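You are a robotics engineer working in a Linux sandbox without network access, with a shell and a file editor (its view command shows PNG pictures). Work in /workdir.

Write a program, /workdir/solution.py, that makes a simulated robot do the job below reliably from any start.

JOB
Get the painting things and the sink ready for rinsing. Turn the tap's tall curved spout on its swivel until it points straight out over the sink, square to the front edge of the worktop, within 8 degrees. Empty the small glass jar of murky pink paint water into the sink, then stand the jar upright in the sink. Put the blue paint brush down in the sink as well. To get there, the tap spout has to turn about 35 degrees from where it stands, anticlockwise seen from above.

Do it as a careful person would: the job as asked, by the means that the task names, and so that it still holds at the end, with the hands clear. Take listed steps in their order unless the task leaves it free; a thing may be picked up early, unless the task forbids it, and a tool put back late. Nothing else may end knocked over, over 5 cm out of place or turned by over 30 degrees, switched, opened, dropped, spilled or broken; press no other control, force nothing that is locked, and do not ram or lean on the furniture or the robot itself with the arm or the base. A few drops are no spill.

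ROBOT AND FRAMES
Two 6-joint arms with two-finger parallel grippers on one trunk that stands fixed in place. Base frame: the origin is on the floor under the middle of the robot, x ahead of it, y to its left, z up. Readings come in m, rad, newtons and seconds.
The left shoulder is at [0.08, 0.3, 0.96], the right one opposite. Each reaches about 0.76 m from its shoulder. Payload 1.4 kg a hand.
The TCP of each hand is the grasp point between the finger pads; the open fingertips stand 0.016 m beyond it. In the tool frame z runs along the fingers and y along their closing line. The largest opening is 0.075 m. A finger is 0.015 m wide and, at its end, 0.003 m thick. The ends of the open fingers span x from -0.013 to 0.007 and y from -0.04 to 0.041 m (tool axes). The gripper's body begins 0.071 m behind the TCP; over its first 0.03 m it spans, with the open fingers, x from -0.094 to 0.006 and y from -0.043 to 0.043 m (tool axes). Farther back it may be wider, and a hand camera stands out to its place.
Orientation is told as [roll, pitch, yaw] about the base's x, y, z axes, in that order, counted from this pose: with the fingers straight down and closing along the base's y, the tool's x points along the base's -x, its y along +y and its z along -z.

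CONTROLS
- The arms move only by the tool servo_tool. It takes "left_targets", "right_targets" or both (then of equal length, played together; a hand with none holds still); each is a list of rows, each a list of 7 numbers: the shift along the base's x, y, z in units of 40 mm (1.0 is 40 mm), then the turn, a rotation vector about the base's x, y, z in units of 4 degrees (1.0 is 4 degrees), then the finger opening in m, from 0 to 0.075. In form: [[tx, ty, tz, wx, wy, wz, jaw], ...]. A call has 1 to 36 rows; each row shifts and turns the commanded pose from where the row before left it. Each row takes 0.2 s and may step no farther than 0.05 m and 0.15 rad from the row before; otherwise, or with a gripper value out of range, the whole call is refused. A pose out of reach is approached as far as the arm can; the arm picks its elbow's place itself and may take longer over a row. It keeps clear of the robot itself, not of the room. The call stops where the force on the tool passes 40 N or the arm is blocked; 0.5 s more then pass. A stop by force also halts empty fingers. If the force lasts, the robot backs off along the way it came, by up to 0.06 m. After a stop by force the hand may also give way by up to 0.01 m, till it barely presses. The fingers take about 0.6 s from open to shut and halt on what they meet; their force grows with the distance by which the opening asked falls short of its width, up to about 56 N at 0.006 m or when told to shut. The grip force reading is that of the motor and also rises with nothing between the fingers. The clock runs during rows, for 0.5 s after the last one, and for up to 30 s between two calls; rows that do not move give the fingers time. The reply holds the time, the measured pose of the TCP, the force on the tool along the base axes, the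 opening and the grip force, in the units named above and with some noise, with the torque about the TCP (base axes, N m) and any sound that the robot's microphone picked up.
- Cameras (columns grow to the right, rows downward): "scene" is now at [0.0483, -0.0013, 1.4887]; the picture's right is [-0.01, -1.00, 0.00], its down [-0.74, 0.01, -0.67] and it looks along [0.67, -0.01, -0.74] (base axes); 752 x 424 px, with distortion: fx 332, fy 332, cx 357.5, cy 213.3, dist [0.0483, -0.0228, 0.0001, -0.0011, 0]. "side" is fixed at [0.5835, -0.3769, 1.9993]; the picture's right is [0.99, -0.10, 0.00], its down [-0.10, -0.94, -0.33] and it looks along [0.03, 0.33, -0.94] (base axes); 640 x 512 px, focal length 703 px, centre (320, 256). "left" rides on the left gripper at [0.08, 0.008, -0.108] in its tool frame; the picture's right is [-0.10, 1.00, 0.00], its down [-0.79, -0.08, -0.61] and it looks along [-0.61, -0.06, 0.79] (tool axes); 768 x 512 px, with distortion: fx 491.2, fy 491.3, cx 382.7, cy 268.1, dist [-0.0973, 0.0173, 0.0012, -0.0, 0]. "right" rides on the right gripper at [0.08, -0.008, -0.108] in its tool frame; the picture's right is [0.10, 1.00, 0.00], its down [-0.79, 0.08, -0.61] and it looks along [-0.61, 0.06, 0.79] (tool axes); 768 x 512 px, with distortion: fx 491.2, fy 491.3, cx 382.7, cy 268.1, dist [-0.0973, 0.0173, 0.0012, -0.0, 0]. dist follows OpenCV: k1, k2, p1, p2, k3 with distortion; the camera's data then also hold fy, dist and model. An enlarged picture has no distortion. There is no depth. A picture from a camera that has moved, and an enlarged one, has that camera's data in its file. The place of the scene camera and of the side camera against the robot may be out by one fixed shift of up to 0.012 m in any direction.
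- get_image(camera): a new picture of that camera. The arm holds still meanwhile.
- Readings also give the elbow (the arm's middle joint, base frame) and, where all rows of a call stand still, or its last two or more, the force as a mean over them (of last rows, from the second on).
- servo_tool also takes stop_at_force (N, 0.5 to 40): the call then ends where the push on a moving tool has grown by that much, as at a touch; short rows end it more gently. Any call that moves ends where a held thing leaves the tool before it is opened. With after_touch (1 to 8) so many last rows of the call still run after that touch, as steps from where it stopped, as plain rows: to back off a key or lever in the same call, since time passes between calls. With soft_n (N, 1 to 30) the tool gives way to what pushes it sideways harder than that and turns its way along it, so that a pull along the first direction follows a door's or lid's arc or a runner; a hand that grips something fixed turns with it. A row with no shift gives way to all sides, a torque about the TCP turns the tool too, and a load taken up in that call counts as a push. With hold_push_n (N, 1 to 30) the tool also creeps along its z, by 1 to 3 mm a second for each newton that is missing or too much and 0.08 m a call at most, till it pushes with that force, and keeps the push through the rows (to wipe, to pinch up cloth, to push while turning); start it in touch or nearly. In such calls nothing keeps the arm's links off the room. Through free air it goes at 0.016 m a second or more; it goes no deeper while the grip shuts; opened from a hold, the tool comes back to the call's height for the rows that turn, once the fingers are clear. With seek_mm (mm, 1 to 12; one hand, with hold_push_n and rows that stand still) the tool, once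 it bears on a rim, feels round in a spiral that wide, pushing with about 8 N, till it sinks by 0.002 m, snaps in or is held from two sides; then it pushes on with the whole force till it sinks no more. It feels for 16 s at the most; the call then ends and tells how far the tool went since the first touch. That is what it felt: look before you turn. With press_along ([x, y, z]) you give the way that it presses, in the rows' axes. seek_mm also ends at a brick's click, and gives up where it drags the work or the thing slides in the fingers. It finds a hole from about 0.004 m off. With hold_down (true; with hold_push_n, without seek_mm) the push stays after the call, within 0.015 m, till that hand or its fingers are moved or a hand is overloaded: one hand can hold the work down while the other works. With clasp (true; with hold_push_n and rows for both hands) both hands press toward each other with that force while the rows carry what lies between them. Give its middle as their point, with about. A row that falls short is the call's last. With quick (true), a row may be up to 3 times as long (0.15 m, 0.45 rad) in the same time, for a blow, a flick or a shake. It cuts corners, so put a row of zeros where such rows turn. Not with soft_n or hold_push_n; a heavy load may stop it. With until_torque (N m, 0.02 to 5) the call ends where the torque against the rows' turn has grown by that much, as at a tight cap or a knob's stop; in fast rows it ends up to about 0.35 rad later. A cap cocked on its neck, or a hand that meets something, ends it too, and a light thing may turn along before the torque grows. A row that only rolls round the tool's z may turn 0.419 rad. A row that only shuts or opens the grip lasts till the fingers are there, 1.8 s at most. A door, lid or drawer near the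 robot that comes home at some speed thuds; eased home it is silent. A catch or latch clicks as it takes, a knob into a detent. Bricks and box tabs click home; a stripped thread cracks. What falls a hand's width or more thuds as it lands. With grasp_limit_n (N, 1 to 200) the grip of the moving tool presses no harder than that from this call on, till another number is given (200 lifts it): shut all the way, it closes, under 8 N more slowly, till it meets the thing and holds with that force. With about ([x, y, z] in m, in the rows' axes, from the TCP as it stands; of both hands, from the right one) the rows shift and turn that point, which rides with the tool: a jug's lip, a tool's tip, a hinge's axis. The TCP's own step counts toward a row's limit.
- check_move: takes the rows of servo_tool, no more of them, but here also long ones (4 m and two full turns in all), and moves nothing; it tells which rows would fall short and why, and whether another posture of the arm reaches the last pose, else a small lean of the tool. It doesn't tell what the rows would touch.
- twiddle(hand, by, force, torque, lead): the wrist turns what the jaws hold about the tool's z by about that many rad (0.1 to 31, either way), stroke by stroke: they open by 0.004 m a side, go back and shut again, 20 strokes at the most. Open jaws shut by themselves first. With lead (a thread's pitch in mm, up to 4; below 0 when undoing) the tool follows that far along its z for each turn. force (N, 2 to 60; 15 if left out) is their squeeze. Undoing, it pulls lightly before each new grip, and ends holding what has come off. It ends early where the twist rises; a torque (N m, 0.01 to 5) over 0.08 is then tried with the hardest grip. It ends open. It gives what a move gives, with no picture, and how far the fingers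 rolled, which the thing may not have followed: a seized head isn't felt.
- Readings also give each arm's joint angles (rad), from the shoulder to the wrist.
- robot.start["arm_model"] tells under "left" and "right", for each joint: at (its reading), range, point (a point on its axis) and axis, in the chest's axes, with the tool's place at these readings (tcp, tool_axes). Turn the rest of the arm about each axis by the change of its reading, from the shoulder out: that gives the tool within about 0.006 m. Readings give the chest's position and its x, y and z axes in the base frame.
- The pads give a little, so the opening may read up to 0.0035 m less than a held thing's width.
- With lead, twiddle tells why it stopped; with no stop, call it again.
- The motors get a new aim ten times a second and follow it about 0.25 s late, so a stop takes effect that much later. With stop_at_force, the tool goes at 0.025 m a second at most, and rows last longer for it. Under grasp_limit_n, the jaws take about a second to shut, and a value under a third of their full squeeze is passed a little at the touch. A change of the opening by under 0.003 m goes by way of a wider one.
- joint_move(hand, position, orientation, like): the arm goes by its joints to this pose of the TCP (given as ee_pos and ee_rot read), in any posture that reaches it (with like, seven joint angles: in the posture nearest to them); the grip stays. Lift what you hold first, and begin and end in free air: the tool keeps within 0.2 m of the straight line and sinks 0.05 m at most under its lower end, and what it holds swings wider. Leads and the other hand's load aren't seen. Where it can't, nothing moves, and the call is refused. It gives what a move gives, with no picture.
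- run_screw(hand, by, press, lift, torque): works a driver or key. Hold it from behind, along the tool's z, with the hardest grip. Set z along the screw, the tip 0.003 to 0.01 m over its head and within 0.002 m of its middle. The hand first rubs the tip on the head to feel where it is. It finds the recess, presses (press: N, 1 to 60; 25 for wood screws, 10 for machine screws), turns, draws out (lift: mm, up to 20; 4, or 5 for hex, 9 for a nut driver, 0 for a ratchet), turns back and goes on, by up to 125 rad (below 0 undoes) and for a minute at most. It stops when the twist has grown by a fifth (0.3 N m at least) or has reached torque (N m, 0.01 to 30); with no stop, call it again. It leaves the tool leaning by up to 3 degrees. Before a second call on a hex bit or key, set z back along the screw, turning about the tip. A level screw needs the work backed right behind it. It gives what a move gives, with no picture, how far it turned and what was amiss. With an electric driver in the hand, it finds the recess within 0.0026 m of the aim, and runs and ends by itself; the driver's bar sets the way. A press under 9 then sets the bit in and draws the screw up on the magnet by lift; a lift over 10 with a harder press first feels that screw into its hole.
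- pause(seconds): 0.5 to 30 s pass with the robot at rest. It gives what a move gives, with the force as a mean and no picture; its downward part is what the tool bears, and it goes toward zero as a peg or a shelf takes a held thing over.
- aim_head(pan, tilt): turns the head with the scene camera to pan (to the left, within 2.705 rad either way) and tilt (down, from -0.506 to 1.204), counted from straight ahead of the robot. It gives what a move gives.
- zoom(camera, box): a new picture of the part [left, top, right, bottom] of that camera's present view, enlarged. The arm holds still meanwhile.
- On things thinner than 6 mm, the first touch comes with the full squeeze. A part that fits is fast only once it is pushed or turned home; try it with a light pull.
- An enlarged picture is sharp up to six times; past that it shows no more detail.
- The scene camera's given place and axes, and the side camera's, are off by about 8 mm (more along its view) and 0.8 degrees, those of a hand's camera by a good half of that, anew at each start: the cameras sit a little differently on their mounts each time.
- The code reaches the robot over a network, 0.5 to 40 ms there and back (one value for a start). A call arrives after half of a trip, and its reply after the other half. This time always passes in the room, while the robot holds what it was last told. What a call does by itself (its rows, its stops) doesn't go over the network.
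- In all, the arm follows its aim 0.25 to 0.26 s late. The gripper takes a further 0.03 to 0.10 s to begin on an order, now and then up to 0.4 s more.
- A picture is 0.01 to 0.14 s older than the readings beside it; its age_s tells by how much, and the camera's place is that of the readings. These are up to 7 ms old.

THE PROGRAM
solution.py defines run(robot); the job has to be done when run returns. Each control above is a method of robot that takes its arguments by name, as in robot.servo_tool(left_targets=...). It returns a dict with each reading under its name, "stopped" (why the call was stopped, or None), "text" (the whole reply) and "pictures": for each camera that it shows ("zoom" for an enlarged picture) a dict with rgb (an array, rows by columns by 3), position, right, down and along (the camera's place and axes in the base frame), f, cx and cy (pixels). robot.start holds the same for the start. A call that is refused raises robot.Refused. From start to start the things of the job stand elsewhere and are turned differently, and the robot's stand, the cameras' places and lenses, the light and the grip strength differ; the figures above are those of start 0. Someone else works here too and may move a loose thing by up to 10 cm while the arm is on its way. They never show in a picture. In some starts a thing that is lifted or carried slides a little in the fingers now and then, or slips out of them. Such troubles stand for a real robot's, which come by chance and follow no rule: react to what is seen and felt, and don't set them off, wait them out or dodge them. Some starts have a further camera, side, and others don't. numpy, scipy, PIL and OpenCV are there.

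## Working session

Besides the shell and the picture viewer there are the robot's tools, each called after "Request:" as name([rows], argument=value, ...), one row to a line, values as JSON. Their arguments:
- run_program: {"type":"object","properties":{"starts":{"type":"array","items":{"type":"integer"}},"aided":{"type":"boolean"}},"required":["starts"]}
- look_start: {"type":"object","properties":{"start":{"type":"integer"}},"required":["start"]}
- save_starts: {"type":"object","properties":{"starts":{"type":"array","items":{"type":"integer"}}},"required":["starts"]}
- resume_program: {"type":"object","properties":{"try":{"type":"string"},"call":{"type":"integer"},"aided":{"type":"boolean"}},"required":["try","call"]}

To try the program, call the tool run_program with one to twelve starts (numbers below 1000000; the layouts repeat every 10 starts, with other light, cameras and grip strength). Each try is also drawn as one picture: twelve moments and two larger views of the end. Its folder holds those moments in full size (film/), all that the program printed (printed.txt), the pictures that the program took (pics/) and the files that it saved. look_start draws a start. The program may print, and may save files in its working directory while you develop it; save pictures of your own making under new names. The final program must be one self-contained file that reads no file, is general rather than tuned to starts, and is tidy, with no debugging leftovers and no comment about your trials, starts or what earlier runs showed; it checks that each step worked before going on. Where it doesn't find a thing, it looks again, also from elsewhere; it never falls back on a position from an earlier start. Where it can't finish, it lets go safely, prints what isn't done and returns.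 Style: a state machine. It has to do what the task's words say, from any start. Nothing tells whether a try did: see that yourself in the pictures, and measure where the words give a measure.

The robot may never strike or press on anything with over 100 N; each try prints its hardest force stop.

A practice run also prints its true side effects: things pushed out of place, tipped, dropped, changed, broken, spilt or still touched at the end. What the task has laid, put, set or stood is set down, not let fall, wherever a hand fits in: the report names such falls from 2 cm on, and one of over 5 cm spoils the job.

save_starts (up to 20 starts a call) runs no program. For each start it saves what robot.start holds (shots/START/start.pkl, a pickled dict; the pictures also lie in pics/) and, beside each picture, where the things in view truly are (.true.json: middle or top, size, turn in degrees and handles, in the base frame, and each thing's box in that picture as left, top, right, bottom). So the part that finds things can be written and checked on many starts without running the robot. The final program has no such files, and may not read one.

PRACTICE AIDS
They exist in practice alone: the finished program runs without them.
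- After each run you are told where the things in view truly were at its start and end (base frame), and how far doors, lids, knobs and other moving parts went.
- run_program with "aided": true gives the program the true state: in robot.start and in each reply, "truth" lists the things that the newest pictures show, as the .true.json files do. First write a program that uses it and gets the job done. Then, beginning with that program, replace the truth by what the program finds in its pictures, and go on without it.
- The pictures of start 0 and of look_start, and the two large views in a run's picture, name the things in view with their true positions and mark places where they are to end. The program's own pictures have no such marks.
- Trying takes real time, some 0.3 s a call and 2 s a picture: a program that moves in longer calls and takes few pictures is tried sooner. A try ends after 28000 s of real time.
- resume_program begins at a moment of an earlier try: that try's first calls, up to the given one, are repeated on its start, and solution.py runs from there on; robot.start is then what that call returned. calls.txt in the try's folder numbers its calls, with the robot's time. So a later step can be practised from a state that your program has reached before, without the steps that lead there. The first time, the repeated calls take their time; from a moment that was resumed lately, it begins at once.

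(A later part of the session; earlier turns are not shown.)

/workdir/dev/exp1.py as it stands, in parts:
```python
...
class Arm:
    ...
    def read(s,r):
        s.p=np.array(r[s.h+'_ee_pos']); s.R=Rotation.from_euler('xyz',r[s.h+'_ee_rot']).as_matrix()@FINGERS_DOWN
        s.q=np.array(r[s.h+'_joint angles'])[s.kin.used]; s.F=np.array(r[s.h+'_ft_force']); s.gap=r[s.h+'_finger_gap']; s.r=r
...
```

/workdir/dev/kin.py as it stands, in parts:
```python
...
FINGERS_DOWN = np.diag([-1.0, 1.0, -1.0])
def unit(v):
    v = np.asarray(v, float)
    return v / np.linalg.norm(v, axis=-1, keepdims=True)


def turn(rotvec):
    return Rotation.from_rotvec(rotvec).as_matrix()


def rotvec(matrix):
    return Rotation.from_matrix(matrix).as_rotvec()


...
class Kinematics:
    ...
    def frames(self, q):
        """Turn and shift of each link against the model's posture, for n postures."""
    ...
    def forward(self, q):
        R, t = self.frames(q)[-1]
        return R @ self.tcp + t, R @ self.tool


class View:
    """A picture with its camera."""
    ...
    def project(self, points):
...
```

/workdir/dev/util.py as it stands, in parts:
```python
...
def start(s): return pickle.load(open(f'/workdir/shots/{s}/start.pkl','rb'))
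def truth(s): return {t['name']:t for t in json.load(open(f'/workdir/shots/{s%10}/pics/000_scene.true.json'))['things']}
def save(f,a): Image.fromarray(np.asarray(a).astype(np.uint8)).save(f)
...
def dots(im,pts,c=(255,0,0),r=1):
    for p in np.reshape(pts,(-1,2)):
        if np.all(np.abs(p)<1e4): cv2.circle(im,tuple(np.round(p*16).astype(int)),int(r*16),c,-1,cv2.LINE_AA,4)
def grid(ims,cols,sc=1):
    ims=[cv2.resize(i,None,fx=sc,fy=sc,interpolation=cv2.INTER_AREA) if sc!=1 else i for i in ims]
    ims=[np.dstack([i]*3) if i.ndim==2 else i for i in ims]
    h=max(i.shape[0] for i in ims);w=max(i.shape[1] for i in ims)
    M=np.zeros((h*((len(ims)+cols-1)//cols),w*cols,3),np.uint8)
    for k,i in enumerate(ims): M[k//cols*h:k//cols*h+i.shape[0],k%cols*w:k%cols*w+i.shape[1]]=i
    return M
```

```bash
cd /workdir/dev; ls -la ../runs/005_start0/ | head; cat > reg.py <<'E'
from kin import *
import copy
from scipy.optimize import least_squares
WORKTOP_Z, FLOOR_Z = 0.91, 0.74
WORKTOP_FRONT, WORKTOP_BACK = -0.3165, 0.308
RIM_FRONT, RIM_BACK, RIM_SIDE = -0.2255, 0.2865, 0.271

def nudged(view, error):
    other = copy.copy(view)
    other.position, other.axes = view.position + error[:3], turn(error[3:]) @ view.axes
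    return other

def sample(image, pixels):
    pixels = np.asarray(pixels, np.float32)
    return cv2.remap(image, pixels[..., 0], pixels[..., 1], cv2.INTER_LINEAR,
                     borderMode=cv2.BORDER_CONSTANT, borderValue=(np.nan,) * 3)

def whiteness(view, hidden=None):
    image = cv2.GaussianBlur(np.log(view.rgb.astype(np.float32) @ np.float32([0.15, 0.25, 0.6]) + 10), (0, 0), 0.7)
    if hidden is not None:
        image[hidden] = np.nan
    return image

def sink_outline():
    f, b, s, m = RIM_FRONT, RIM_BACK, RIM_SIDE, 0.025
    sides = [((f + m, s), (b - m, s), 40), ((b - m, -s), (f + m, -s), 40), ((f, m - s), (f, s - m), 40),
             ((b, s - m), (b, m - s), 20), ((WORKTOP_FRONT, 0.7), (WORKTOP_FRONT, -0.7), 80),
             ((WORKTOP_BACK, -0.8), (WORKTOP_BACK, 0.8), 70)]
    points = [np.linspace([*a, WORKTOP_Z], [*c, WORKTOP_Z], n) for a, c, n in sides]
    return np.vstack(points), np.vstack([unit(np.gradient(p, axis=0)) for p in points])

def find_steps(view, image, points, tangents, reach):
    pixels = view.project(points)
    normals = unit(view.project(points + 1e-3 * tangents) - pixels + 1e-9)[:, ::-1] * [1, -1]
    offsets = np.arange(-reach - 1, reach + 1.01, 0.25)
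    profile = sample(image, pixels[:, None] + offsets[None, :, None] * normals[:, None])
    rise, offsets = np.nan_to_num(profile[:, 8:] - profile[:, :-8]), offsets[4:-4]
    best = (rise * (1 - 0.5 * (offsets / reach) ** 2)).argmax(1)
    found = (rise[np.arange(len(best)), best] > 0.06) & np.isfinite(profile).all(1)
    return pixels + offsets[best, None] * normals, normals, found

def match_worktop(view, image, spread, rng):
    h, w = image.shape
    pixels = np.mgrid[4:w:14, 4:h:14].reshape(2, -1).T
    values = image[pixels[:, 1], pixels[:, 0]]
    rays, values = view.rays(pixels[np.isfinite(values)]).astype(np.float32), values[np.isfinite(values)]
    vote = np.tanh((values - np.percentile(values, 93) + 0.33) / 0.12)
    mean, cov = np.zeros(6), np.diag(np.square(spread))
    for _ in range(12):
        errors = rng.multivariate_normal(mean, cov, 400)
        d = turn(errors[:, 3:]).astype(np.float32) @ rays.T
        at = (view.position + errors[:, :3]).astype(np.float32)[:, :, None]
        t = (WORKTOP_Z - at[:, 2]) / np.minimum(d[:, 2], -1e-3)
        x, y = at[:, 0] + t * d[:, 0], np.abs(at[:, 1] + t * d[:, 1])
        white = (x > WORKTOP_FRONT) & (x < WORKTOP_BACK) & (y < 1.1) & ~((x > RIM_FRONT) & (x < RIM_BACK) & (y < RIM_SIDE))
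        elite = errors[np.argsort(white @ vote - 1.0 * ((errors / spread) ** 2).sum(1))[-50:]]
        mean, cov = elite.mean(0), 0.3 * cov + 0.9 * np.cov(elite.T)
    return mean

def register(view, spread, hidden=None):
    image = whiteness(view, hidden)
    spread = np.array(spread)
    error = e0 = match_worktop(view, image, spread, np.random.default_rng(0))
    points, tangents = sink_outline()
    for reach in (14, 9, 6, 4, 3, 2):
        seen, normals, found = find_steps(nudged(view, error), image, points, tangents, reach)
        def misses(error):
            return ((nudged(view, error).project(points[found]) - seen[found]) * normals[found]).sum(1)
        def cost(error):
            miss = misses(error)
            return np.r_[miss / np.sqrt(1 + (3 * miss / reach) ** 2) / 2, error / spread]
        fit = least_squares(cost, error, x_scale=0.01, max_nfev=10)
        error = fit.x
    visible = np.isfinite(sample(image, nudged(view, error).project(points)[None])).sum()
    return error, fit.jac[:-6], (np.abs(misses(error)) < 1).sum(), visible, e0

def finger_mask(view, p, R, gap=0.075):
    mask = np.zeros(view.rgb.shape[:2], np.uint8)
    for s in (1, -1):
        y = s * gap / 2
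        pts = np.array([[x, y + s * o, z] for x0, z, t in ((-0.013, 0.016, 0.003), (-0.06, -0.06, 0.034)) for x in (x0, 0.007) for o in (0, t)])
        cv2.fillConvexPoly(mask, cv2.convexHull(view.project(p + pts @ R.T).astype(np.int32)), 1)
    pts = np.array([[x, y, z] for x in (-0.05, 0.007) for y in (-0.07, 0.07) for z in (-0.058, -0.075)])
    cv2.fillConvexPoly(mask, cv2.convexHull(view.project(p + pts @ R.T).astype(np.int32)), 1)
    return cv2.dilate(mask, np.ones((41, 41), np.uint8)) > 0
E
cat > t9.py <<'E'
from reg import *; from util import *
import time
np.set_printoptions(precision=1,suppress=True,linewidth=200)
D=[];ims=[]
for s in (0,4,7,12,13,15):
    c=np.array([*truth(s)['sink bowl inside']['top'][:2],0]); row=[]
    for h,q,p,R,pic in pickle.load(open(f'../runs/005_start{s}/log.pkl','rb')):
        v=View(pic); m=finger_mask(v,p,R); v.position-=c
        e,J,n,vis,e0=register(v,[0.02]*3+[0.05]*3,m)
        D.append((s,h,q,p,R,v.position+c,e,J,n,vis)); row.append(f'{n}/{vis}')
        if s==0: print(h,q,e[:3]*1e3,np.degrees(e[3:]),n,vis,'|',(e-e0)[:3]*1e3,np.degrees(e-e0)[3:])
        if len(D)%14==3:
            im=v.rgb.copy(); im[m]//=2; dots(im,nudged(v,e0).project(sink_outline()[0]),(255,0,0),2); dots(im,nudged(v,e).project(sink_outline()[0]),(0,255,0),2); ims.append(im)
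    print(s,*row)
pickle.dump(D,open('D.pkl','wb')); save('../v/a.png',grid(ims,3,0.6))
E
time python3 t9.py
```

```text
total 33628
drwxr-xr-x  4 agent agent     4096 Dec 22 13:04 .
drwxr-xr-x 15 agent agent     4096 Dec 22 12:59 ..
-rw-r--r--  1 agent agent     1615 Jan  1  1970 calls.txt
drwxr-xr-x  2 agent agent     4096 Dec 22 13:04 film
-rw-r--r--  1 agent agent  1345893 Jan  1  1970 film.png
-rw-r--r--  1 agent agent 33050210 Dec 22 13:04 log.pkl
drwxr-xr-x  2 agent agent     4096 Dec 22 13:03 pics
-rw-r--r--  1 agent agent       23 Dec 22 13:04 printed.txt
-rw-r--r--  1 agent agent    11599 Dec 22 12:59 solution.py
left [ 0.7  0.3  0.8  1.2  1.7 -0.9] [-5.6  2.5  2.4] [ 2.8 -2.4 -0.9] 97 110 | [-5.4 -4.1 -7.1] [ 0.5 -1.4 -0.5]
left [ 0.7 -0.   1.5  0.7  1.4  1.8] [-4.5 -6.3 -0.3] [ 2.3 -2.7 -1.4] 108 120 | [-4.3 -2.2 -4.5] [ 0.1 -0.4  0.3]
left [ 0.4 -0.1  1.8  0.7  0.8  1. ] [-3.9  0.5 -1.5] [ 1.4 -3.4 -1.7] 112 127 | [-4.6 -1.6  2.9] [ 0.3 -0.1  0.3]
left [-0.1  0.   1.4  1.2  0.6  1.4] [-4.5 -2.1  3.8] [ 1.6 -2.9 -1.7] 83 92 | [-7.1 -4.6 -2.6] [ 0.9 -1.1 -0.1]
left [ 0.3 -0.4  1.4  1.4  1.5 -0.9] [-6.8 -2.6 -0.1] [ 2.9 -2.2 -1.1] 157 163 | [-3.  -0.4  3.2] [0.1 0.1 0.3]
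left [ 0.7 -0.   1.1  1.3  1.9 -1.5] [-2.4 40.7  7.3] [ 2.2 -2.  -1.5] 89 121 | [-6.7 -6.   1.4] [ 1.2 -1.1 -0.3]
left [ 0.5 -0.   0.9  1.4  1.7 -1.6] [-8.  -3.6  3.5] [ 2.8 -2.5 -1.2] 92 114 | [-1.2 -1.3  2.7] [ 0.4 -0.2 -0.1]
left [ 0.5 -0.6  2.1  0.6  1.7 -1.8] [-4.9 -1.4 -0.9] [ 2.4 -2.8 -1. ] 86 110 | [-2.  -4.4  0. ] [ 0.7 -0.6  0. ]
left [ 0.4 -0.2  1.2  1.2  1.4 -1.2] [-6.8  2.8  4.8] [ 2.7 -3.  -0.7] 103 115 | [ -3.4 -48.2  -0.4] [0.4 0.7 1.3]
left [ 0.6  0.5  0.6  1.4  1.6 -0.2] [-3.2 -2.3 -1.8] [ 2.9 -2.3 -2. ] 149 178 | [ -4.7  -0.7 -16.1] [ 0.3 -1.5 -0.1]
left [ 0.1  0.3  1.   1.4  1.  -1.5] [-3.4  3.5  5.6] [ 2.2 -3.2 -1.5] 153 167 | [-0.7 -8.4  0.7] [ 0.3 -0.4 -0.3]
left [ 0.3  0.3  0.9  1.2  1.3 -1. ] [-5.7 -0.2  4.6] [ 2.8 -2.4 -1.1] 127 133 | [-2.3 -2.   3.6] [0.4 0.1 0.5]
left [ 0.2 -0.8  1.9  1.1  1.4 -1.8] [-10.3   1.3   4.7] [ 2.6 -3.1 -0.7] 126 148 | [-6.2 -1.6  2.5] [ 0.5 -0.5  0.2]
left [ 0.  -0.7  1.9  1.   1.1 -1.7] [-8.3  0.3  4.7] [ 2.8 -3.2 -0.6] 149 174 | [-16.2   1.5   6.6] [ 1.2 -2.1  0.5]
right [-0.1 -0.2  1.7  1.1  1.1  1.3] [ -5.8   3.6 -13.1] [ 1.3  4.3 -0.9] 36 67 | [-10.7 -15.5  49. ] [-2.1  2.7  1.3]
right [0.6 0.2 1.  1.2 2.1 1.6] [  0.8  -5.9 -14. ] [-2.3  4.6 -0.2] 91 104 | [-1.4 -4.4  6.2] [0.1 0.5 0.4]
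right [-0.1  0.2  1.1  1.4  1.1 -0.5] [-0.7 -5.9 -1. ] [ 2.   5.2 -0.3] 65 88 | [ 1.9 -9.5 -0.8] [1.2 1.1 0.1]
right [ 0.2  0.3  1.   1.4  1.8 -0. ] [ -5.6 -10.5   1.1] [ 0.1  4.7 -0.2] 68 79 | [-53.1   6.5   9.8] [-2.   0.9  2.1]
right [-0.1 -0.4  1.9  0.8  1.1  1.3] [ 4.1  5.  -2.3] [ 1.7  5.6 -0.1] 69 78 | [-1.   5.1  6.1] [-0.   0.4  0.1]
right [-0.4 -0.1  1.3  1.4  1.  -0.7] [-7.1  1.3 -7.5] [ 3.1  4.5 -0.2] 114 130 | [-3.3 -1.  -3.7] [-0.  -0.3  0.3]
right [-0.3 -0.3  1.2  1.3  1.5 -1.7] [  7.5  -4.8 -12.4] [ 3.1  4.7 -0. ] 87 91 | [ 0.2 -7.7  5.2] [0.3 0.3 0.1]
right [ 0.7 -0.2  1.6  1.3  2.2 -0.6] [  7.7 -10.4   4.2] [-2.2  4.3 -0. ] 56 63 | [ -0.4 -12.2  35.4] [-0.2  2.3  0.3]
right [-0.1  0.   1.5  0.8  1.1  1.6] [-42.6  -8.1  -3.8] [-0.2  3.4 -0.5] 32 42 | [-3.8 -2.9  8.6] [-0.7  0.3  1.7]
right [-0.3  0.1  1.4  0.9  1.  -1.4] [ -1.2  -8.3 -15. ] [ 3.  5. -0.] 93 106 | [-1.   6.3 -0.2] [-0.1 -0.1 -0.3]
right [-0.  -0.3  1.8  0.8  1.1  1.7] [  3.1   0.  -20.5] [ 0.8  4.4 -0.3] 29 43 | [-0.   3.5  4.3] [0.1 0.4 0.5]
right [ 0.2 -0.4  1.5  1.2  1.7 -0.3] [-2.8 -8.8 -5.9] [ 0.4  5.1 -0.1] 108 126 | [ 0.5 -0.5 -5. ] [ 0.4 -0.2 -0.1]
right [-0.3 -0.5  2.2  0.6  0.8  1. ] [ 11.6   9.1 -31.8] [2.5 3.4 0.3] 66 76 | [ 1.3 -0.1 -4.5] [ 0.1 -0.2  0.3]
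right [-0.1 -0.4  1.5  1.3  0.9  1.7] [ 8.8 -0.8 -2.1] [ 1.4  5.4 -0.1] 98 104 | [  8.4 -18.   22.3] [-0.5  1.3  1.8]
0 97/110 108/120 112/127 83/92 157/163 89/121 92/114 86/110 103/115 149/178 153/167 127/133 126/148 149/174 36/67 91/104 65/88 68/79 69/78 114/130 87/91 56/63 32/42 93/106 29/43 108/126 66/76 98/104
4 90/104 41/61 105/120 88/92 118/123 103/110 106/111 43/60 103/111 94/111 45/86 70/90 73/93 93/120 72/90 69/102 22/91 20/109 5/48 62/97 70/78 65/96 57/93 12/146 90/105 32/105 46/113 45/54
7 98/109 43/53 114/122 97/103 110/119 108/112 101/111 45/55 103/113 78/111 64/82 39/80 88/99 115/119 81/100 64/102 68/101 82/114 17/57 71/107 60/85 67/92 95/127 127/147 80/120 38/102 101/107 54/61
12 104/108 1/38 155/160 108/111 83/121 90/120 52/62 67/118 81/108 87/93 101/121 136/157 91/99 140/145 67/81 77/104 107/119 34/56 109/116 67/72 79/88 82/95 15/90 143/148 62/76 115/135 42/62 84/100
13 149/158 173/181 101/117 79/107 131/145 149/154 139/142 89/110 148/177 115/131 89/103 175/181 135/155 159/182 79/82 52/76 96/102 75/91 87/92 110/117 79/90 42/62 100/106 61/69 73/84 78/93 114/118 88/102
15 120/132 24/36 163/164 94/100 92/111 58/113 29/51 68/120 77/116 81/85 104/122 138/149 98/119 129/145 43/74 68/100 93/119 44/58 56/113 54/74 44/88 84/92 22/96 125/146 74/79 109/134 38/64 19/100
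real	0m14.238s
user	0m26.233s
sys	0m0.934s
```

View /workdir/v/a.png

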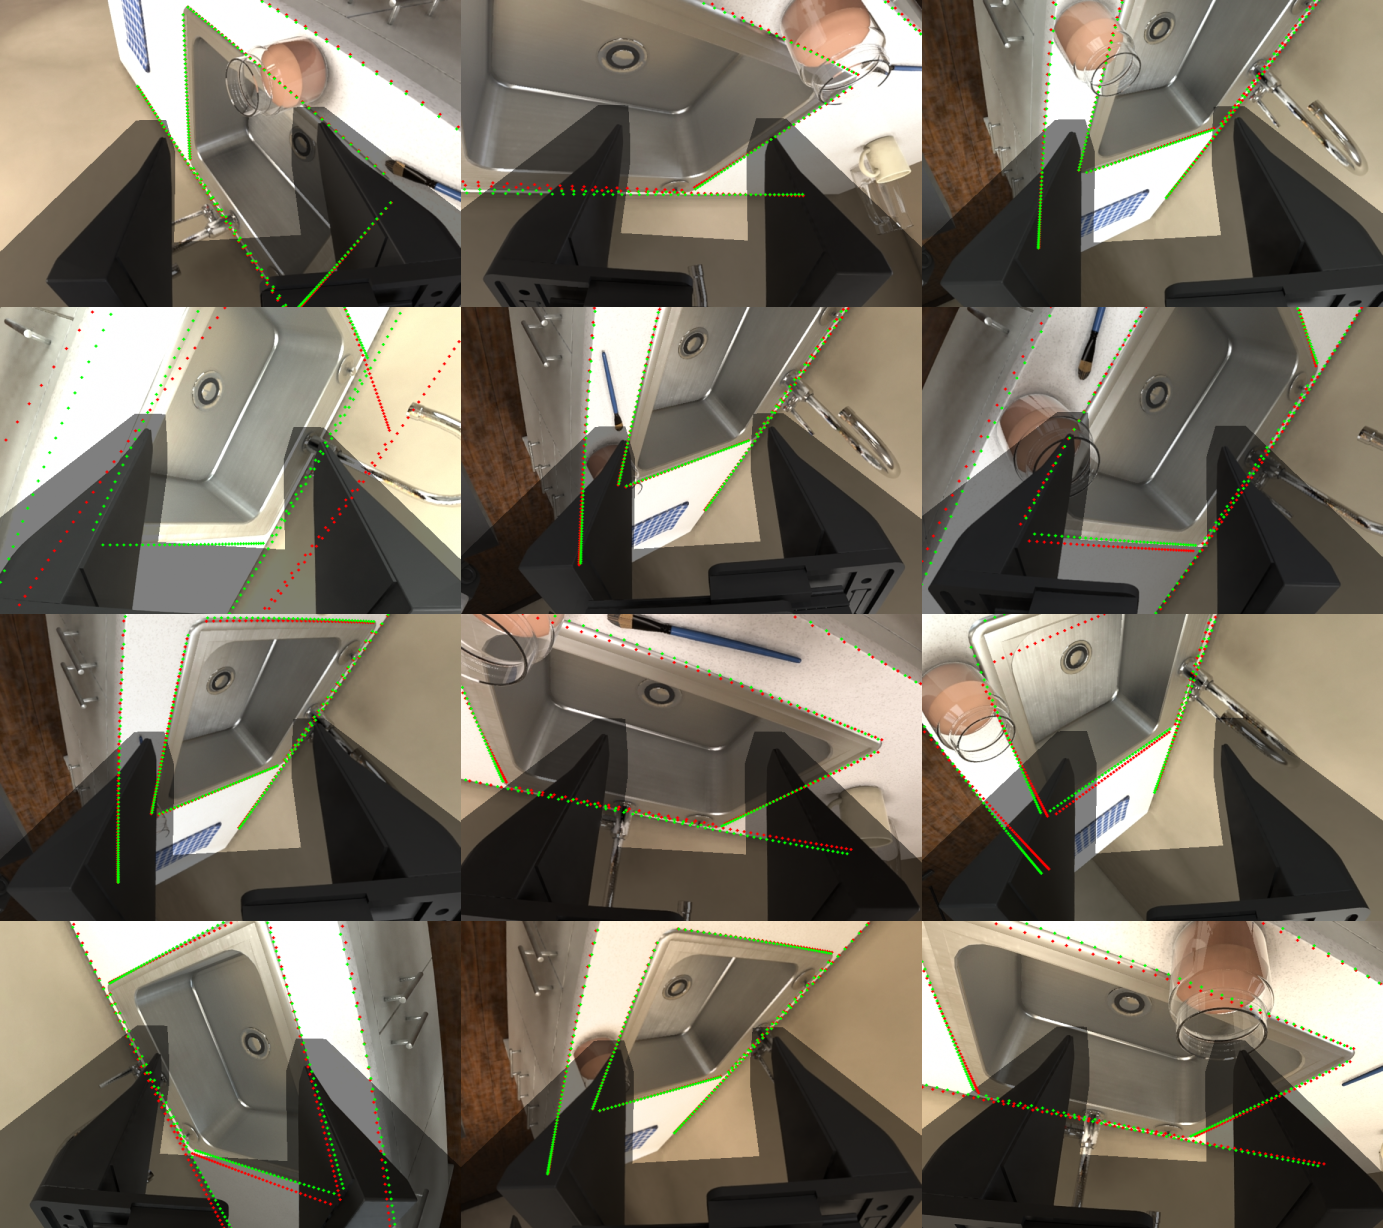

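```bash
cd /workdir/dev; cat > t10.py <<'E'
from reg import *; from util import *
from plan0 import KS
np.set_printoptions(precision=1,suppress=True,linewidth=200)
def torques(K,q):
    F=K.frames(q); _,sh,el,wr,yoke,fl=K.points
    ms=[(1,1.2,(sh+el)/2),(2,0.9,(el+wr)/2),(3,0.45,yoke),(4,0.4,fl),(5,0.6,K.tcp+K.tool@[-0.035,0,-0.09])]
    tau=np.zeros((len(F[0][0]),6))
    for j in range(6):
        ax=F[j][0]@K.axes[j]; pt=F[j][0]@K.points[j]+F[j][1]
        for i,m,c in ms:
            if i>=j: tau[:,j]+=(np.cross(F[i][0]@c+F[i][1]-pt,[0,0,-9.81*m])*ax).sum(1)
    return tau
def pred(K,q,cam,x,dq):
    p0,R0=K.forward(q); p,R=K.forward(q+x[:6]+dq)
    loc=np.einsum('nji,nj->ni',R0,cam-p0)
    return np.c_[p+np.einsum('nij,nj->ni',R,loc+x[6:9])-cam, rotvec(R@turn(x[9:12])@R0.transpose(0,2,1))]
if __name__=='__main__':
  D=pickle.load(open('D.pkl','rb')); out={}
  for s in (0,4,7,12,13,15):
    c=np.array([*truth(s)['sink bowl inside']['top'][:2],0]); log=pickle.load(open(f'../runs/005_start{s}/log.pkl','rb'))
    for h in('left','right'):
        K=KS[h]; d=[x for x in D if x[0]==s and x[1]==h]; q=np.array([x[2] for x in d]); cam=np.array([x[5] for x in d]); e=np.array([x[6] for x in d])
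        W=np.array([np.linalg.cholesky(np.linalg.inv(np.linalg.inv(x[7].T@x[7]+1e-3*np.eye(6))+np.diag([0.002]*3+[0.005]*3)**2)).T*(x[8]>0.7*x[9]) for x in d])
        f=lambda x:np.r_[np.einsum('nij,nj->ni',W,pred(K,q,cam,x,0)-e).ravel(),x/np.r_[[0.04]*6,[0.004]*3,[0.006]*3]]
        x=least_squares(f,np.zeros(12),x_scale=0.01,loss='cauchy',f_scale=2).x
        # edge data from the predicted pose
        E=pred(K,q,cam,x,0); P,T=sink_outline(); obs=[]
        for (hh,qq,p,R,pic),err in zip([l for l in log if l[0]==h],E):
            v=View(pic); m=finger_mask(v,p,R); v.position-=c; im=whiteness(v,m); er=err.copy()
            for reach in(9,6,4,3,2):
                seen,n,fd=find_steps(nudged(v,er),im,P,T,reach)
                mi=lambda er:((nudged(v,er).project(P[fd])-seen[fd])*n[fd]).sum(1)
                er=least_squares(lambda er:np.r_[mi(er)/np.sqrt(1+(3*mi(er)/reach)**2)/2,(er-err)/np.r_[[.004]*3,[.01]*3]],er,x_scale=0.01,max_nfev=10).x
            ok=np.abs(mi(er))<1; v.rgb=None; obs.append((v,P[fd][ok],seen[fd][ok],n[fd][ok],er))
        r=np.array([o[4] for o in obs])-E
        print(s,h,np.degrees(x[:6]),x[6:9]*1e3,np.degrees(x[9:]),'res',r[:,:3].std(0)*1e3,np.degrees(r[:,3:]).std(0).round(2).tolist(),min(len(o[1]) for o in obs))
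        out[s,h]=(q,cam,x,obs)
  pickle.dump(out,open('E.pkl','wb'))
E
time python3 t10.py
```

```text
0 left [ 0.3 -1.   0.6 -0.3  1.  -3.1] [-0.4 -7.3 -0.6] [-0.6  0.5  0.1] res [1.  2.1 1.9] [0.22, 0.17, 0.16] 83
0 right [-0.6  2.  -1.8  5.  -1.   0.3] [ 0.9 -2.7  4.7] [ 0.  -0.2  0. ] res [1.5 1.  1.6] [0.17, 0.2, 0.13] 27
4 left [-0.3  0.6 -0.5  2.5 -0.3 -2.6] [-2.1 -2.7  5.7] [-0.2 -0.5  0.1] res [0.7 0.8 0.5] [0.18, 0.09, 0.13] 38
4 right [ 0.1 -1.4  1.4 -1.5  1.5  3.1] [-5.4 -3.4  2.7] [-0.  -0.2  0.1] res [1.7 1.1 1.2] [0.14, 0.24, 0.15] 40
7 left [ 0.3  0.5 -0.7  2.5  1.4 -3.2] [ 4.7 -3.6 -5.8] [-0.3 -0.3  0.1] res [0.5 1.4 0.9] [0.21, 0.08, 0.12] 39
7 right [-0.5  1.8 -0.7  3.3  0.8 -1.1] [4.6 0.2 2.2] [ 0.2 -0.  -0. ] res [2.1 1.1 0.8] [0.16, 0.21, 0.2] 26
12 left [ 0.3  0.8  0.4  1.   1.7 -3.5] [-9.6 -1.6  0.7] [-0.1  0.1  0.1] res [1.1 1.6 1. ] [0.1, 0.12, 0.12] 21
12 right [-0.5  0.3  0.3  0.5 -0.1  1.9] [-1.2  1.9  5.7] [-0.1 -0.2  0. ] res [1.7 1.  0.9] [0.15, 0.11, 0.14] 46
13 left [ 1.1 -1.7  0.7 -1.4  3.  -0.1] [-0.4 -1.7  2.2] [-0.4  0.1  0. ] res [2.8 2.2 2.2] [0.27, 0.35, 0.2] 58
13 right [-0.2 -1.   0.9 -0.6 -0.2  2.5] [12.7 -1.9 -8.9] [-0.1 -0.3  0.1] res [1.1 0.5 1.4] [0.07, 0.06, 0.14] 50
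15 left [-0.8  0.9 -0.3  2.4  0.6  4. ] [-0.1 -2.5 -1.1] [ 0.  -0.5 -0. ] res [0.5 0.8 1. ] [0.15, 0.15, 0.11] 28
15 right [-0.2  0.7 -0.6  1.8  1.1  2.7] [-6.9 -1.  10.1] [-0.  -0.1  0.1] res [1.6 1.2 0.7] [0.14, 0.13, 0.16] 41
real	0m9.281s
user	0m9.173s
sys	0m0.156s
```

```bash
cd /workdir/dev; cat > t11.py <<'E'
from reg import *; from util import *
np.set_printoptions(precision=1,suppress=True,linewidth=200)
M0=np.array([0.003,0.0075,-0.006,0.027,-0.045,-0.008,-0.05,0.001,0.016])
def model(m,gap):
    t0,t1,z1,t2,z2,xi,xj,dl,zt=m; P=[];T=[]
    for s in(1,-1):
        c=np.array([(0.006,t2,z2),(0.006,t1,z1),(0.006,t0,zt),(0.006,0,zt),(xi,0,zt),(xj,dl,-0.035)])+[0,gap/2,0]
        c=c*[1,s,1]
        for a,b,n in zip(c,c[1:],(14,12,2,5,14)):
            P.append(a+np.outer((np.arange(n)+1)/(n+1),b-a));T.append(np.tile(unit(a-b)*s,(n,1)))
    return np.vstack(P),np.vstack(T)
def toolview(pic,p,R):
    v=View(pic); v.position=R.T@(v.position-p); v.axes=R.T@v.axes; return v
def fit(v,m,gap):
    P,T=model(m,gap); im=whiteness(v); bl=cv2.GaussianBlur(im,(0,0),2)
    px=v.project(P); n=unit(v.project(P+1e-3*T)-px)[:,::-1]*[1,-1]
    G=np.mgrid[-0.014:0.0141:0.001,-0.014:0.0141:0.001,-0.021:0.0211:0.003].reshape(3,-1).T@v.axes.T
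    px=v.project(P[None]-G[:,None]); sc=np.clip(np.nan_to_num(sample(bl,px+4*n)-sample(bl,px-4*n)),-0.2,0.5).mean(1)
    er=np.r_[G[sc.argmax()],0,0,0]
    for reach in(9,6,4,3):
        seen,n,fd=find_steps(nudged(v,er),im,P,T,reach)
        mi=lambda er:((nudged(v,er).project(P[fd])-seen[fd])*n[fd]).sum(1)
        er=least_squares(lambda er:np.r_[mi(er)/np.sqrt(1+(1.5*mi(er)/reach)**2)/2,er/np.r_[[.006]*3,[.004]*3]],er,x_scale=0.01,max_nfev=10).x
    return er,seen,n,fd,sc.max(),np.sqrt(np.mean(mi(er)**2))
E=pickle.load(open('E.pkl','rb')); V=[];ref=[]
for s in range(20):
    d=start(s)
    for h in('left','right'):
        V.append(toolview(d['pictures'][h],np.array(d[h+'_ee_pos']),Rotation.from_euler('xyz',d[h+'_ee_rot']).as_matrix()@FINGERS_DOWN)); ref.append(E[s,h][2][6:] if (s,h) in E else None)
m=M0
for it in range(3):
    F=[fit(v,m,0.075) for v in V]; print('rms',np.array([f[5] for f in F]))
    def res(z):
        P,T=model(z[:9],0.075); o=[(z[:9]-M0)/np.r_[[0.004]*8,0.0003]]
        for k,(v,f) in enumerate(zip(V,F)):
            er=z[9+6*k:15+6*k]; o+=[((nudged(v,er).project(P)-f[1])*f[2]).sum(1)[f[3]]/2,er/np.r_[[.005]*3,[.004]*3]]
        return np.concatenate(o)
    z=least_squares(res,np.r_[m,np.ravel([f[0] for f in F])],x_scale=0.01,max_nfev=8).x; m=z[:9]; print(m*1e3)
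X=z[9:].reshape(-1,6); print('mean',X.mean(0)*1e3,'sd',X.std(0)*1e3)
for v,x,r in zip(V,X,ref):
    if r is not None:
        tip=lambda e:nudged(v,e).axes.T@([0,0,0.01]-nudged(v,e).position)
        print(x*1e3,r*1e3,v.axes@(tip(x)-tip(r))*1e3)
ims=[]
for k in (1,26):
    im=V[k].rgb.copy(); dots(im,nudged(V[k],X[k]).project(model(m,0.075)[0]),(0,255,0),1); ims.append(im[150:])
save('../v/a.png',grid(ims,2))
E
time python3 t11.py
cat > t12.py <<'E'
from t10 import *
E=pickle.load(open('E.pkl','rb')); data=[]
for (s,h),(q,cam,x,obs) in E.items():
    e=[];W=[]
    for v,P,seen,n,er in obs:
        f=least_squares(lambda e:np.r_[((nudged(v,e).project(P)-seen)*n).sum(1)/1.5,(e-er)/0.05],er,x_scale=0.01)
        e.append(f.x); W.append(np.linalg.cholesky(np.linalg.inv(np.linalg.inv(f.jac.T@f.jac)+np.diag([0.001]*3+[0.002]*3)**2)).T)
    data.append((KS[h],q,cam,x,np.array(e),np.array(W),torques(KS[h],q)))
print('tau',data[0][6].min(0),data[0][6].max(0))
for use in(0,1,2):
    def res(z):
        o=[z[:12]/(np.r_[[0.02 if use else 1e-6]*6,[0.02 if use>1 else 1e-6]*6])]
        for k,(K,q,cam,_,e,W,tau) in enumerate(data):
            x=z[12+12*k:24+12*k]; o+=[np.einsum('nij,nj->ni',W,pred(K,q,cam,x,tau*z[:6]+np.tanh(tau/0.05)*z[6:12])-e).ravel(),x/np.r_[0.01,0.02,0.015,0.04,0.025,0.05,[0.005]*3,[0.005]*3]]
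        return np.concatenate(o)
    f=least_squares(res,np.r_[np.zeros(12),np.ravel([d[3] for d in data])],x_scale=0.01,loss='soft_l1',max_nfev=10); z=f.x
    sd=np.sqrt(np.diag(np.linalg.inv(f.jac.T@f.jac)))
    print(use,f.cost,'mrad/Nm',z[:6]*1e3,'+-',sd[:6]*1e3,'play',z[6:12]*1e3,'+-',sd[6:12]*1e3); X=z[12:].reshape(-1,12); print('  off mean',np.degrees(X[:,:6]).mean(0),'sd',np.degrees(X[:,:6]).std(0))
E
time python3 t12.py
```

```text
rms [1.8 1.7 1.8 1.8 1.4 1.7 1.9 1.9 1.7 1.6 1.7 1.8 2.  1.8 1.9 1.7 1.8 1.9 1.6 1.8 1.9 1.5 1.8 1.8 1.6 1.8 1.9 2.  1.6 1.7 2.  1.5 1.8 1.4 1.8 1.8 1.7 1.7 1.7 1.6]
[  3.7   8.2  -9.1  25.6 -46.8  -7.2 -51.1   2.2  15.6]
rms [1.  1.2 1.1 1.1 1.3 1.1 1.  0.9 1.3 1.2 1.2 1.1 1.  1.1 1.1 1.  1.1 1.  1.2 1.  1.1 1.3 0.9 1.  1.  1.  1.1 1.  0.9 1.1 1.3 1.1 1.1 1.2 1.  1.1 0.9 1.1 1.3 1.1]
[  3.4   8.   -9.9  24.5 -48.8  -6.9 -51.3   2.3  15.8]
rms [0.5 0.6 0.6 0.6 0.8 0.6 0.5 0.5 0.6 0.7 0.7 0.5 0.6 0.6 0.6 0.5 0.7 0.5 0.6 0.6 0.6 0.8 0.6 0.5 0.8 0.5 0.6 0.6 0.5 0.6 0.8 0.6 0.6 0.7 0.5 0.5 0.8 0.5 0.7 0.7]
[  2.9   7.6 -10.7  22.8 -47.3  -7.1 -50.4   2.   15.8]
mean [-0.8 -0.1  1.6 -0.4  0.   0.3] sd [4.5 2.8 5.  3.3 2.2 2.2]
[ 0.5 -6.2  1.3 -5.7  4.6  4.4] [ -0.4  -7.3  -0.6 -10.6   9.    2. ] [-0.3 -0.3 -1.5]
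[ 3.8 -2.6 -1.9 -1.4 -0.9  2.2] [ 0.9 -2.7  4.7  0.2 -2.8  0.8] [-3.  -0.2  6.5]
[-2.7 -2.4  5.4  0.1 -2.3  0.8] [-2.1 -2.7  5.7 -3.4 -8.7  1.5] [-0.1 -0.  -0.2]
[-6.9 -3.  13.3 -6.8 -1.9  5.6] [-5.4 -3.4  2.7 -0.3 -3.5  1.7] [  1.3  -0.8 -10.7]
[ 6.5 -4.  -8.6 -2.8 -0.9  2.9] [ 4.7 -3.6 -5.8 -5.6 -4.6  1.8] [-2.2  0.9  2.5]
[ 4.3  1.1 -1.2 -0.9  2.   1.3] [ 4.6  0.2  2.2  3.8 -0.6 -0.5] [-0.  -1.2  3.2]
[-7.7 -1.5  6.1  3.   2.7 -2.4] [-9.6 -1.6  0.7 -1.1  1.2  1.2] [-2.   0.1 -5.5]
[-5.7 -0.  10.2 -0.6  2.   0.2] [-1.2  1.9  5.7 -2.3 -3.5  0.2] [ 4.   2.2 -4.9]
[ 3.1  4.3  4.1 -1.5  1.6  1.7] [-0.4 -1.7  2.2 -6.2  2.   0.5] [-3.4 -5.4 -1.9]
[10.3 -2.  -4.  -0.6 -0.1  0.8] [12.7 -1.9 -8.9 -1.5 -4.6  1.2] [ 1.8  0.2 -5.3]
[-0.3 -3.1 -1.   3.7 -3.3 -1.8] [-0.1 -2.5 -1.1  0.8 -8.9 -0.3] [-0.4  0.9 -0.4]
[-9.1 -1.7  9.6 -0.9  0.2  1.1] [-6.9 -1.  10.1 -0.3 -1.7  1.1] [2.1 0.6 0.3]
tau [ 0.  -0.3  4.2  0.7 -0.2 -0. ] [0.  8.6 6.  1.5 0.5 0. ]
0 498.5951228653311 mrad/Nm [ 0.  0.  0.  0. -0.  0.] +- [0. 0. 0. 0. 0. 0.] play [-0.  0. -0.  0. -0.  0.] +- [0. 0. 0. 0. 0. 0.]
  off mean [-0.   0.3 -0.3  1.5  0.8  0.1] sd [0.5 1.1 1.1 2.2 1.  2.7]
1 486.66442324930136 mrad/Nm [ 0.   0.4  0.6  2.7 -4.4 -1.4] +- [20.   0.1  0.5  1.5  2.   9.1] play [-0.  0. -0.  0.  0.  0.] +- [0. 0. 0. 0. 0. 0.]
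  off mean [-0.   0.2 -0.5  1.3  0.8  0.1] sd [0.5 1.1 1.1 2.2 1.1 2.7]
2 474.9226022983169 mrad/Nm [  0.    0.3   0.9   2.6 -12.4  -2.6] +- [20.   0.1  0.5  1.5  3.6 20.1] play [ -0.    4.1 -11.   17.1   2.    0.1] +- [20.   1.2  6.9 14.3  0.7  1.3]
  off mean [-0.   0.   0.   0.4  0.9  0.1] sd [0.5 1.1 1.1 2.2 1.1 2.7]
real	0m27.345s
user	0m30.836s
sys	0m1.906s

real	0m14.347s
user	0m17.500s
sys	0m0.093s
```

View /workdir/v/a.png

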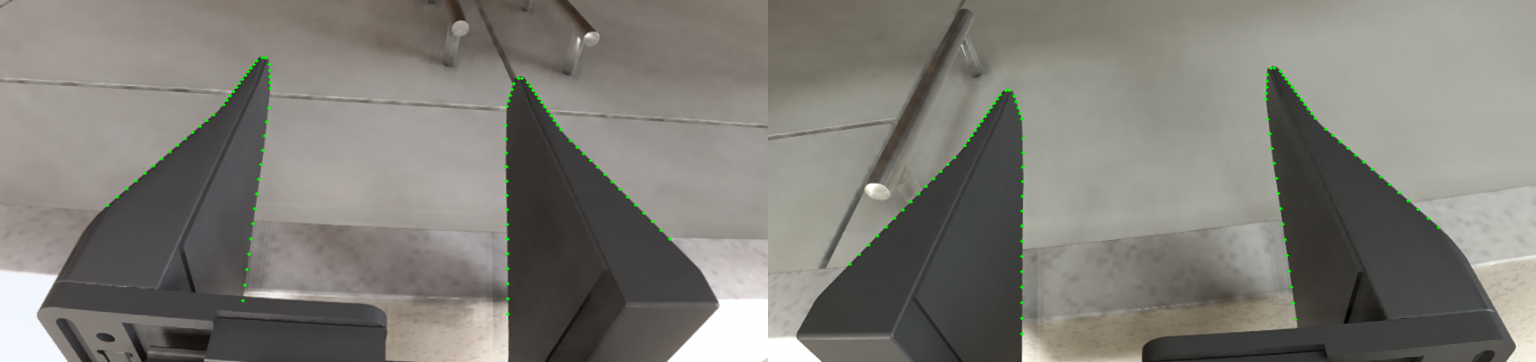

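```bash
cd /workdir/dev; sed -i 's/^E=pickle.load(open(.E.pkl.,.rb.)); V=\[\];ref=\[\]/#CUT\n&/' t11.py; cat > t13.py <<'E'
from t10 import *
exec(open('t11.py').read().split('#CUT')[0])
m=np.array([2.9,7.6,-10.7,22.8,-47.3,-7.1,-50.4,2.,15.8])*1e-3
E=pickle.load(open('E.pkl','rb')); data=[]
def zoomed(v,e):
    o=nudged(v,e[:6]); o.focal=v.focal*(1+e[6]); return o
for (s,h),(q,cam,x,obs) in E.items():
    e=[];W=[]
    for v,P,seen,n,er in obs:
        er=np.r_[er,0]
        f=least_squares(lambda e:np.r_[((zoomed(v,e).project(P)-seen)*n).sum(1)/1.5,(e-er)/0.05],er,x_scale=0.01)
        e.append(f.x); W.append(np.linalg.cholesky(np.linalg.inv(np.linalg.inv(f.jac.T@f.jac)+np.diag([0.0005]*3+[0.0015]*3+[0])**2)).T)
    d=start(s); v=toolview(d['pictures'][h],np.array(d[h+'_ee_pos']),Rotation.from_euler('xyz',d[h+'_ee_rot']).as_matrix()@FINGERS_DOWN)
    er,seen,n,fd,_,_=fit(v,m,0.075)
    data.append((KS[h],q,cam,x,np.array(e),np.array(W),torques(KS[h],q),(v,model(m,0.075)[0][fd],seen[fd],n[fd])))
def pred2(K,q,cam,x,tau):
    p0,R0=K.forward(q); p,R=K.forward(q+x[:6]+tau*np.array([0,.4,.6,2.7,0,0])*1e-3)
    loc=np.einsum('nji,nj->ni',R0,cam-p0); B=turn([x[15],x[16],0]); R=R@turn([x[21],x[22],0])
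    pos=(p+np.einsum('nij,nj->ni',R,loc+x[6:9]+x[17:20])-K.base)@B.T+K.base+x[12:15]
    return np.c_[pos-cam, rotvec(B@R@turn(x[9:12])@R0.transpose(0,2,1)),np.full(len(q),x[20])]
for name,idx in (('none',[]),('base',[12,13,14]),('tilt',[15,16]),('tool',[17,18,19]),('focal',[20]),('toolrot',[21,22]),('base+tilt',range(12,17)),('all',range(12,23))):
    sg=np.r_[0.01,0.02,0.02,0.04,0.025,0.05,[0.006]*3,[0.005]*3,[1e-6]*11]; sg[list(idx)]=0.006; cs=[];X=[]
    for K,q,cam,x0,e,W,tau,(v,P,seen,n) in data:
        f=least_squares(lambda x:np.r_[np.einsum('nij,nj->ni',W,pred2(K,q,cam,x,tau)-e).ravel(),x/sg,((zoomed(v,np.r_[x[6:12],x[20]]).project(P)-seen)*n).sum(1)/1.5],np.r_[x0,np.zeros(11)],x_scale=0.01,loss='soft_l1')
        cs.append(f.cost);X.append(f.x)
    X=np.array(X); print(name,round(sum(cs)),np.round(cs),X[:,list(idx)].mean(0)*1e3,X[:,list(idx)].std(0)*1e3)
print(np.degrees(X[:,:6]).mean(0),np.degrees(X[:,:6]).std(0))
E
time python3 t13.py
```

```text
none 933 [ 93. 108.  43.  76.  49. 100.  75.  70. 158.  53.  45.  61.] [] []
base 616 [56. 43. 33. 45. 37. 63. 57. 68. 98. 30. 37. 49.] [ 0.4 -2.  -0.8] [8.9 1.7 2.6]
tilt 818 [ 62. 104.  39.  75.  42.  97.  62.  64. 122.  49.  44.  59.] [ 2.2 -7.6] [5.3 7.9]
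tool 763 [ 88.  81.  35.  48.  44.  77.  60.  56. 139.  39.  43.  53.] [-0.3  0.1  0.5] [2.1 1.6 5.1]
focal 917 [ 93. 105.  43.  73.  46. 100.  71.  70. 158.  52.  45.  61.] [0.4] [3.6]
toolrot 920 [ 92. 107.  41.  76.  48.  99.  74.  70. 157.  52.  44.  61.] [-1.3 -2. ] [2.4 2.5]
base+tilt 570 [47. 42. 27. 45. 32. 62. 54. 60. 93. 27. 36. 45.] [ 1.6 -1.  -1.3  1.  -7.6] [8.4 1.3 2.8 2.5 4.8]
all 506 [44. 40. 23. 37. 30. 52. 47. 51. 84. 23. 34. 42.] [ 2.4 -1.  -1.4  1.3 -6.7  0.5  0.2 -1.2 -0.9 -0.7 -2.3] [7.5 1.1 2.3 2.5 4.6 1.3 1.  1.9 1.6 1.9 1.6]
[-0.   0.2 -0.3  1.4  0.7  0.2] [0.2 0.3 0.6 2.1 0.9 2.7]
real	0m11.094s
user	0m11.002s
sys	0m0.320s
```

```bash
cd /workdir/dev; cat > t14.py <<'E'
exec(open('t13.py').read().split('def pred2')[0])
N=12+21+2+6+6
def pred2(K,q,cam,x,tau):
    qq=q+x[:6]+tau*x[35:41]+np.tanh(tau/0.03)*x[41:47]
    p0,R0=K.forward(q); p,R=K.forward(qq); F=K.frames(qq)
    loc=np.einsum('nji,nj->ni',R0,cam-p0); B=turn([x[33],x[34],0])
    sh=x[12:15]+sum(F[i][0]@x[15+3*i:18+3*i] for i in range(6))
    pos=(p+np.einsum('nij,nj->ni',R,loc+x[6:9])-K.base)@B.T+K.base+sh
    return np.c_[pos-cam, rotvec(B@R@turn(x[9:12])@R0.transpose(0,2,1)),np.zeros(len(q))]
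base=[12,13,14]
for name,idx in (('base',base),('l1',[15,16,17]),('l2',[18,19,20]),('l3',[21,22,23]),('l4',[24,25,26]),('l23',range(18,24)),('base+comp',base+[36,37,38,39]),('base+play',base+[42,45,46]),('base+l6',base+[30,31,32]),('base+l6+play+comp',base+[30,31,32,36,37,38,39,42,45,46])):
    sg=np.r_[0.01,0.02,0.02,0.04,0.025,0.05,[0.006]*3,[0.005]*3,[1e-6]*(N-12)]; sg[list(idx)]=0.008; cs=[];X=[]; use=np.flatnonzero(sg>1e-5)
    for K,q,cam,x0,e,W,tau,(v,P,seen,n) in data:
        def f(u):
            x=np.zeros(N);x[use]=u
            return np.r_[np.einsum('nij,nj->ni',W,pred2(K,q,cam,x,tau)-e).ravel(),x/sg,((nudged(v,x[6:12]).project(P)-seen)*n).sum(1)/1.5]
        r=least_squares(f,np.r_[x0,np.zeros(len(use)-12)],x_scale=0.01,loss='soft_l1',max_nfev=15); cs.append(r.cost);X.append(r.x)
    X=np.array(X); print(name,round(sum(cs)),X[:,12:].mean(0)*1e3,X[:,12:].std(0)*1e3)
    if name=='base': print(np.c_[np.degrees(X[:,:6]),X[:,12:]*1e3])
print(np.c_[np.degrees(X[:,:6]),X[:,12:]*1e3])
E
time python3 t14.py
```

```text
base 642 [-0.2 -1.8 -1.3] [8.9 1.7 2.7]
[[ -0.4   0.4  -0.9  -0.2   0.7  -3.8  -9.   -3.2  -1.1]
 [ -0.1   0.1  -0.4   5.5  -0.9   0.4  16.2  -2.9  -4.6]
 [ -0.3   0.   -0.5   3.1  -0.4  -2.8   4.6  -1.2  -1.7]
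 [  0.3  -0.2   0.7  -2.4   1.7   2.6 -12.3  -2.4   5.4]
 [ -0.1   0.1  -0.2   2.5   1.2  -3.6   2.9  -4.3   0.5]
 [  0.   -0.    0.7   3.6   1.3  -0.9  11.2   0.5  -1.2]
 [ -0.2   0.8  -0.4   2.    1.6  -4.4  -1.3  -4.8   1.5]
 [ -0.5   0.3  -1.    1.8  -0.2   2.   -1.3  -0.3  -3.1]
 [  0.2   0.3  -2.   -0.5   2.4  -0.7 -14.2  -2.2  -3.7]
 [ -0.1   0.1  -1.    0.2  -0.2   2.6  -7.4  -0.9  -1.4]
 [ -0.5   0.8  -0.6   2.8   0.8   3.8   2.3   0.5  -0.9]
 [  0.2  -0.1  -0.7   2.7   1.2   3.1   5.4  -1.1  -5.1]]
l1 768 [-0.4 -1.3 -0.6] [8.4 2.6 2.3]
l2 876 [ 1.3 -1.3 -0.5] [5.8 2.7 2.4]
l3 813 [ 0.6 -1.2  1.4] [4.9 2.5 3.2]
l4 803 [-1.2 -1.3  1.1] [7.  2.5 5.2]
l23 791 [ 0.2 -0.6 -0.4  0.7 -0.6  1.5] [1.  1.2 2.3 5.5 1.2 2.7]
base+comp 575 [ 0.7 -2.2 -1.   0.5  1.3  2.6  1. ] [8.  1.7 2.8 0.6 0.8 2.1 7.6]
base+play 588 [-0.1 -1.8 -1.1  1.3  0.5  0.5] [8.6 1.6 2.7 2.2 2.1 1.4]
base+l6 584 [ 1.  -1.7 -1.8 -0.5  0.3  1.5] [7.7 1.7 2.5 1.5 1.  2.3]
base+l6+play+comp 486 [ 2.1 -2.5 -1.2 -0.6  0.4  1.4  0.5  1.2  1.6 -4.   1.   1.2  0.4] [6.6 1.9 2.4 1.2 1.  2.6 0.5 0.8 2.  4.  2.  2.  1.3]
[[-0.4 -0.7  0.1 -0.6  0.7 -3.7 -4.9 -5.3 -0.3 -0.8 -0.1  3.5  0.9  0.3  0.1 -9.   4.3  2.7  1.2]
 [-0.1  0.2 -1.4  5.5 -0.9  0.4 15.2 -3.3 -3.3 -1.2  0.4 -1.7 -0.3  2.9  2.3  1.9  0.7  0.4  3.5]
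 [-0.1 -0.5 -0.3  2.9 -0.3 -2.7  6.5 -1.  -2.   1.3  0.4  0.3  0.7  1.   1.4 -9.9 -1.4  1.3  0.4]
 [ 0.3 -0.7  0.8 -2.2  1.7  2.6 -6.  -0.1  2.2 -2.1  0.7  4.8  0.5  0.5  2.2 -2.9 -1.7  3.   0.7]
 [-0.1 -0.4 -0.4  2.5  1.3 -3.5  5.  -5.1 -0.2  0.8  0.8  0.8  0.6  1.8  0.5 -8.3 -1.1  0.9  0.4]
 [ 0.1  0.6 -0.3  3.1  1.4 -0.9  6.  -2.6  3.3 -0.9  1.7 -4.8 -0.4  2.2  1.8 -8.3  1.5  2.5 -2. ]
 [-0.   0.1  0.   2.1  1.6 -4.2  2.4 -5.2 -0.5  0.8 -0.   2.5  0.1  0.3 -1.8 -3.6  2.   1.9  0.3]
 [-0.4  0.5 -1.6  1.4 -0.2  2.  -0.4 -0.6 -2.2 -2.6  1.9  2.4  0.1  2.1 -0.1 -1.1  1.3 -2.6 -1. ]
 [ 0.3 -2.   0.1 -2.   2.2 -0.7 -8.3 -4.4 -0.7  0.5 -2.2  0.7  1.7  0.6  6.5  0.3  5.   4.7  1.2]
 [-0.1  0.1 -1.6  0.4 -0.2  2.7 -3.8 -0.9 -4.9 -1.3 -0.5  4.6  0.4  1.   1.1  0.7  0.2 -1.   0.4]
 [-0.3 -0.3 -0.   2.7  0.9  3.9  6.4 -1.2 -1.2  0.3  0.5  0.9  0.7  1.   2.2 -6.2  1.4  2.2  1. ]
 [ 0.2 -0.1 -0.9  2.3  1.2  3.1  7.2 -0.6 -5.1 -1.9  0.7  2.4  0.5  1.3  3.2 -1.6 -0.3 -1.7 -0.9]]
real	0m12.139s
user	0m12.094s
sys	0m0.292s
```

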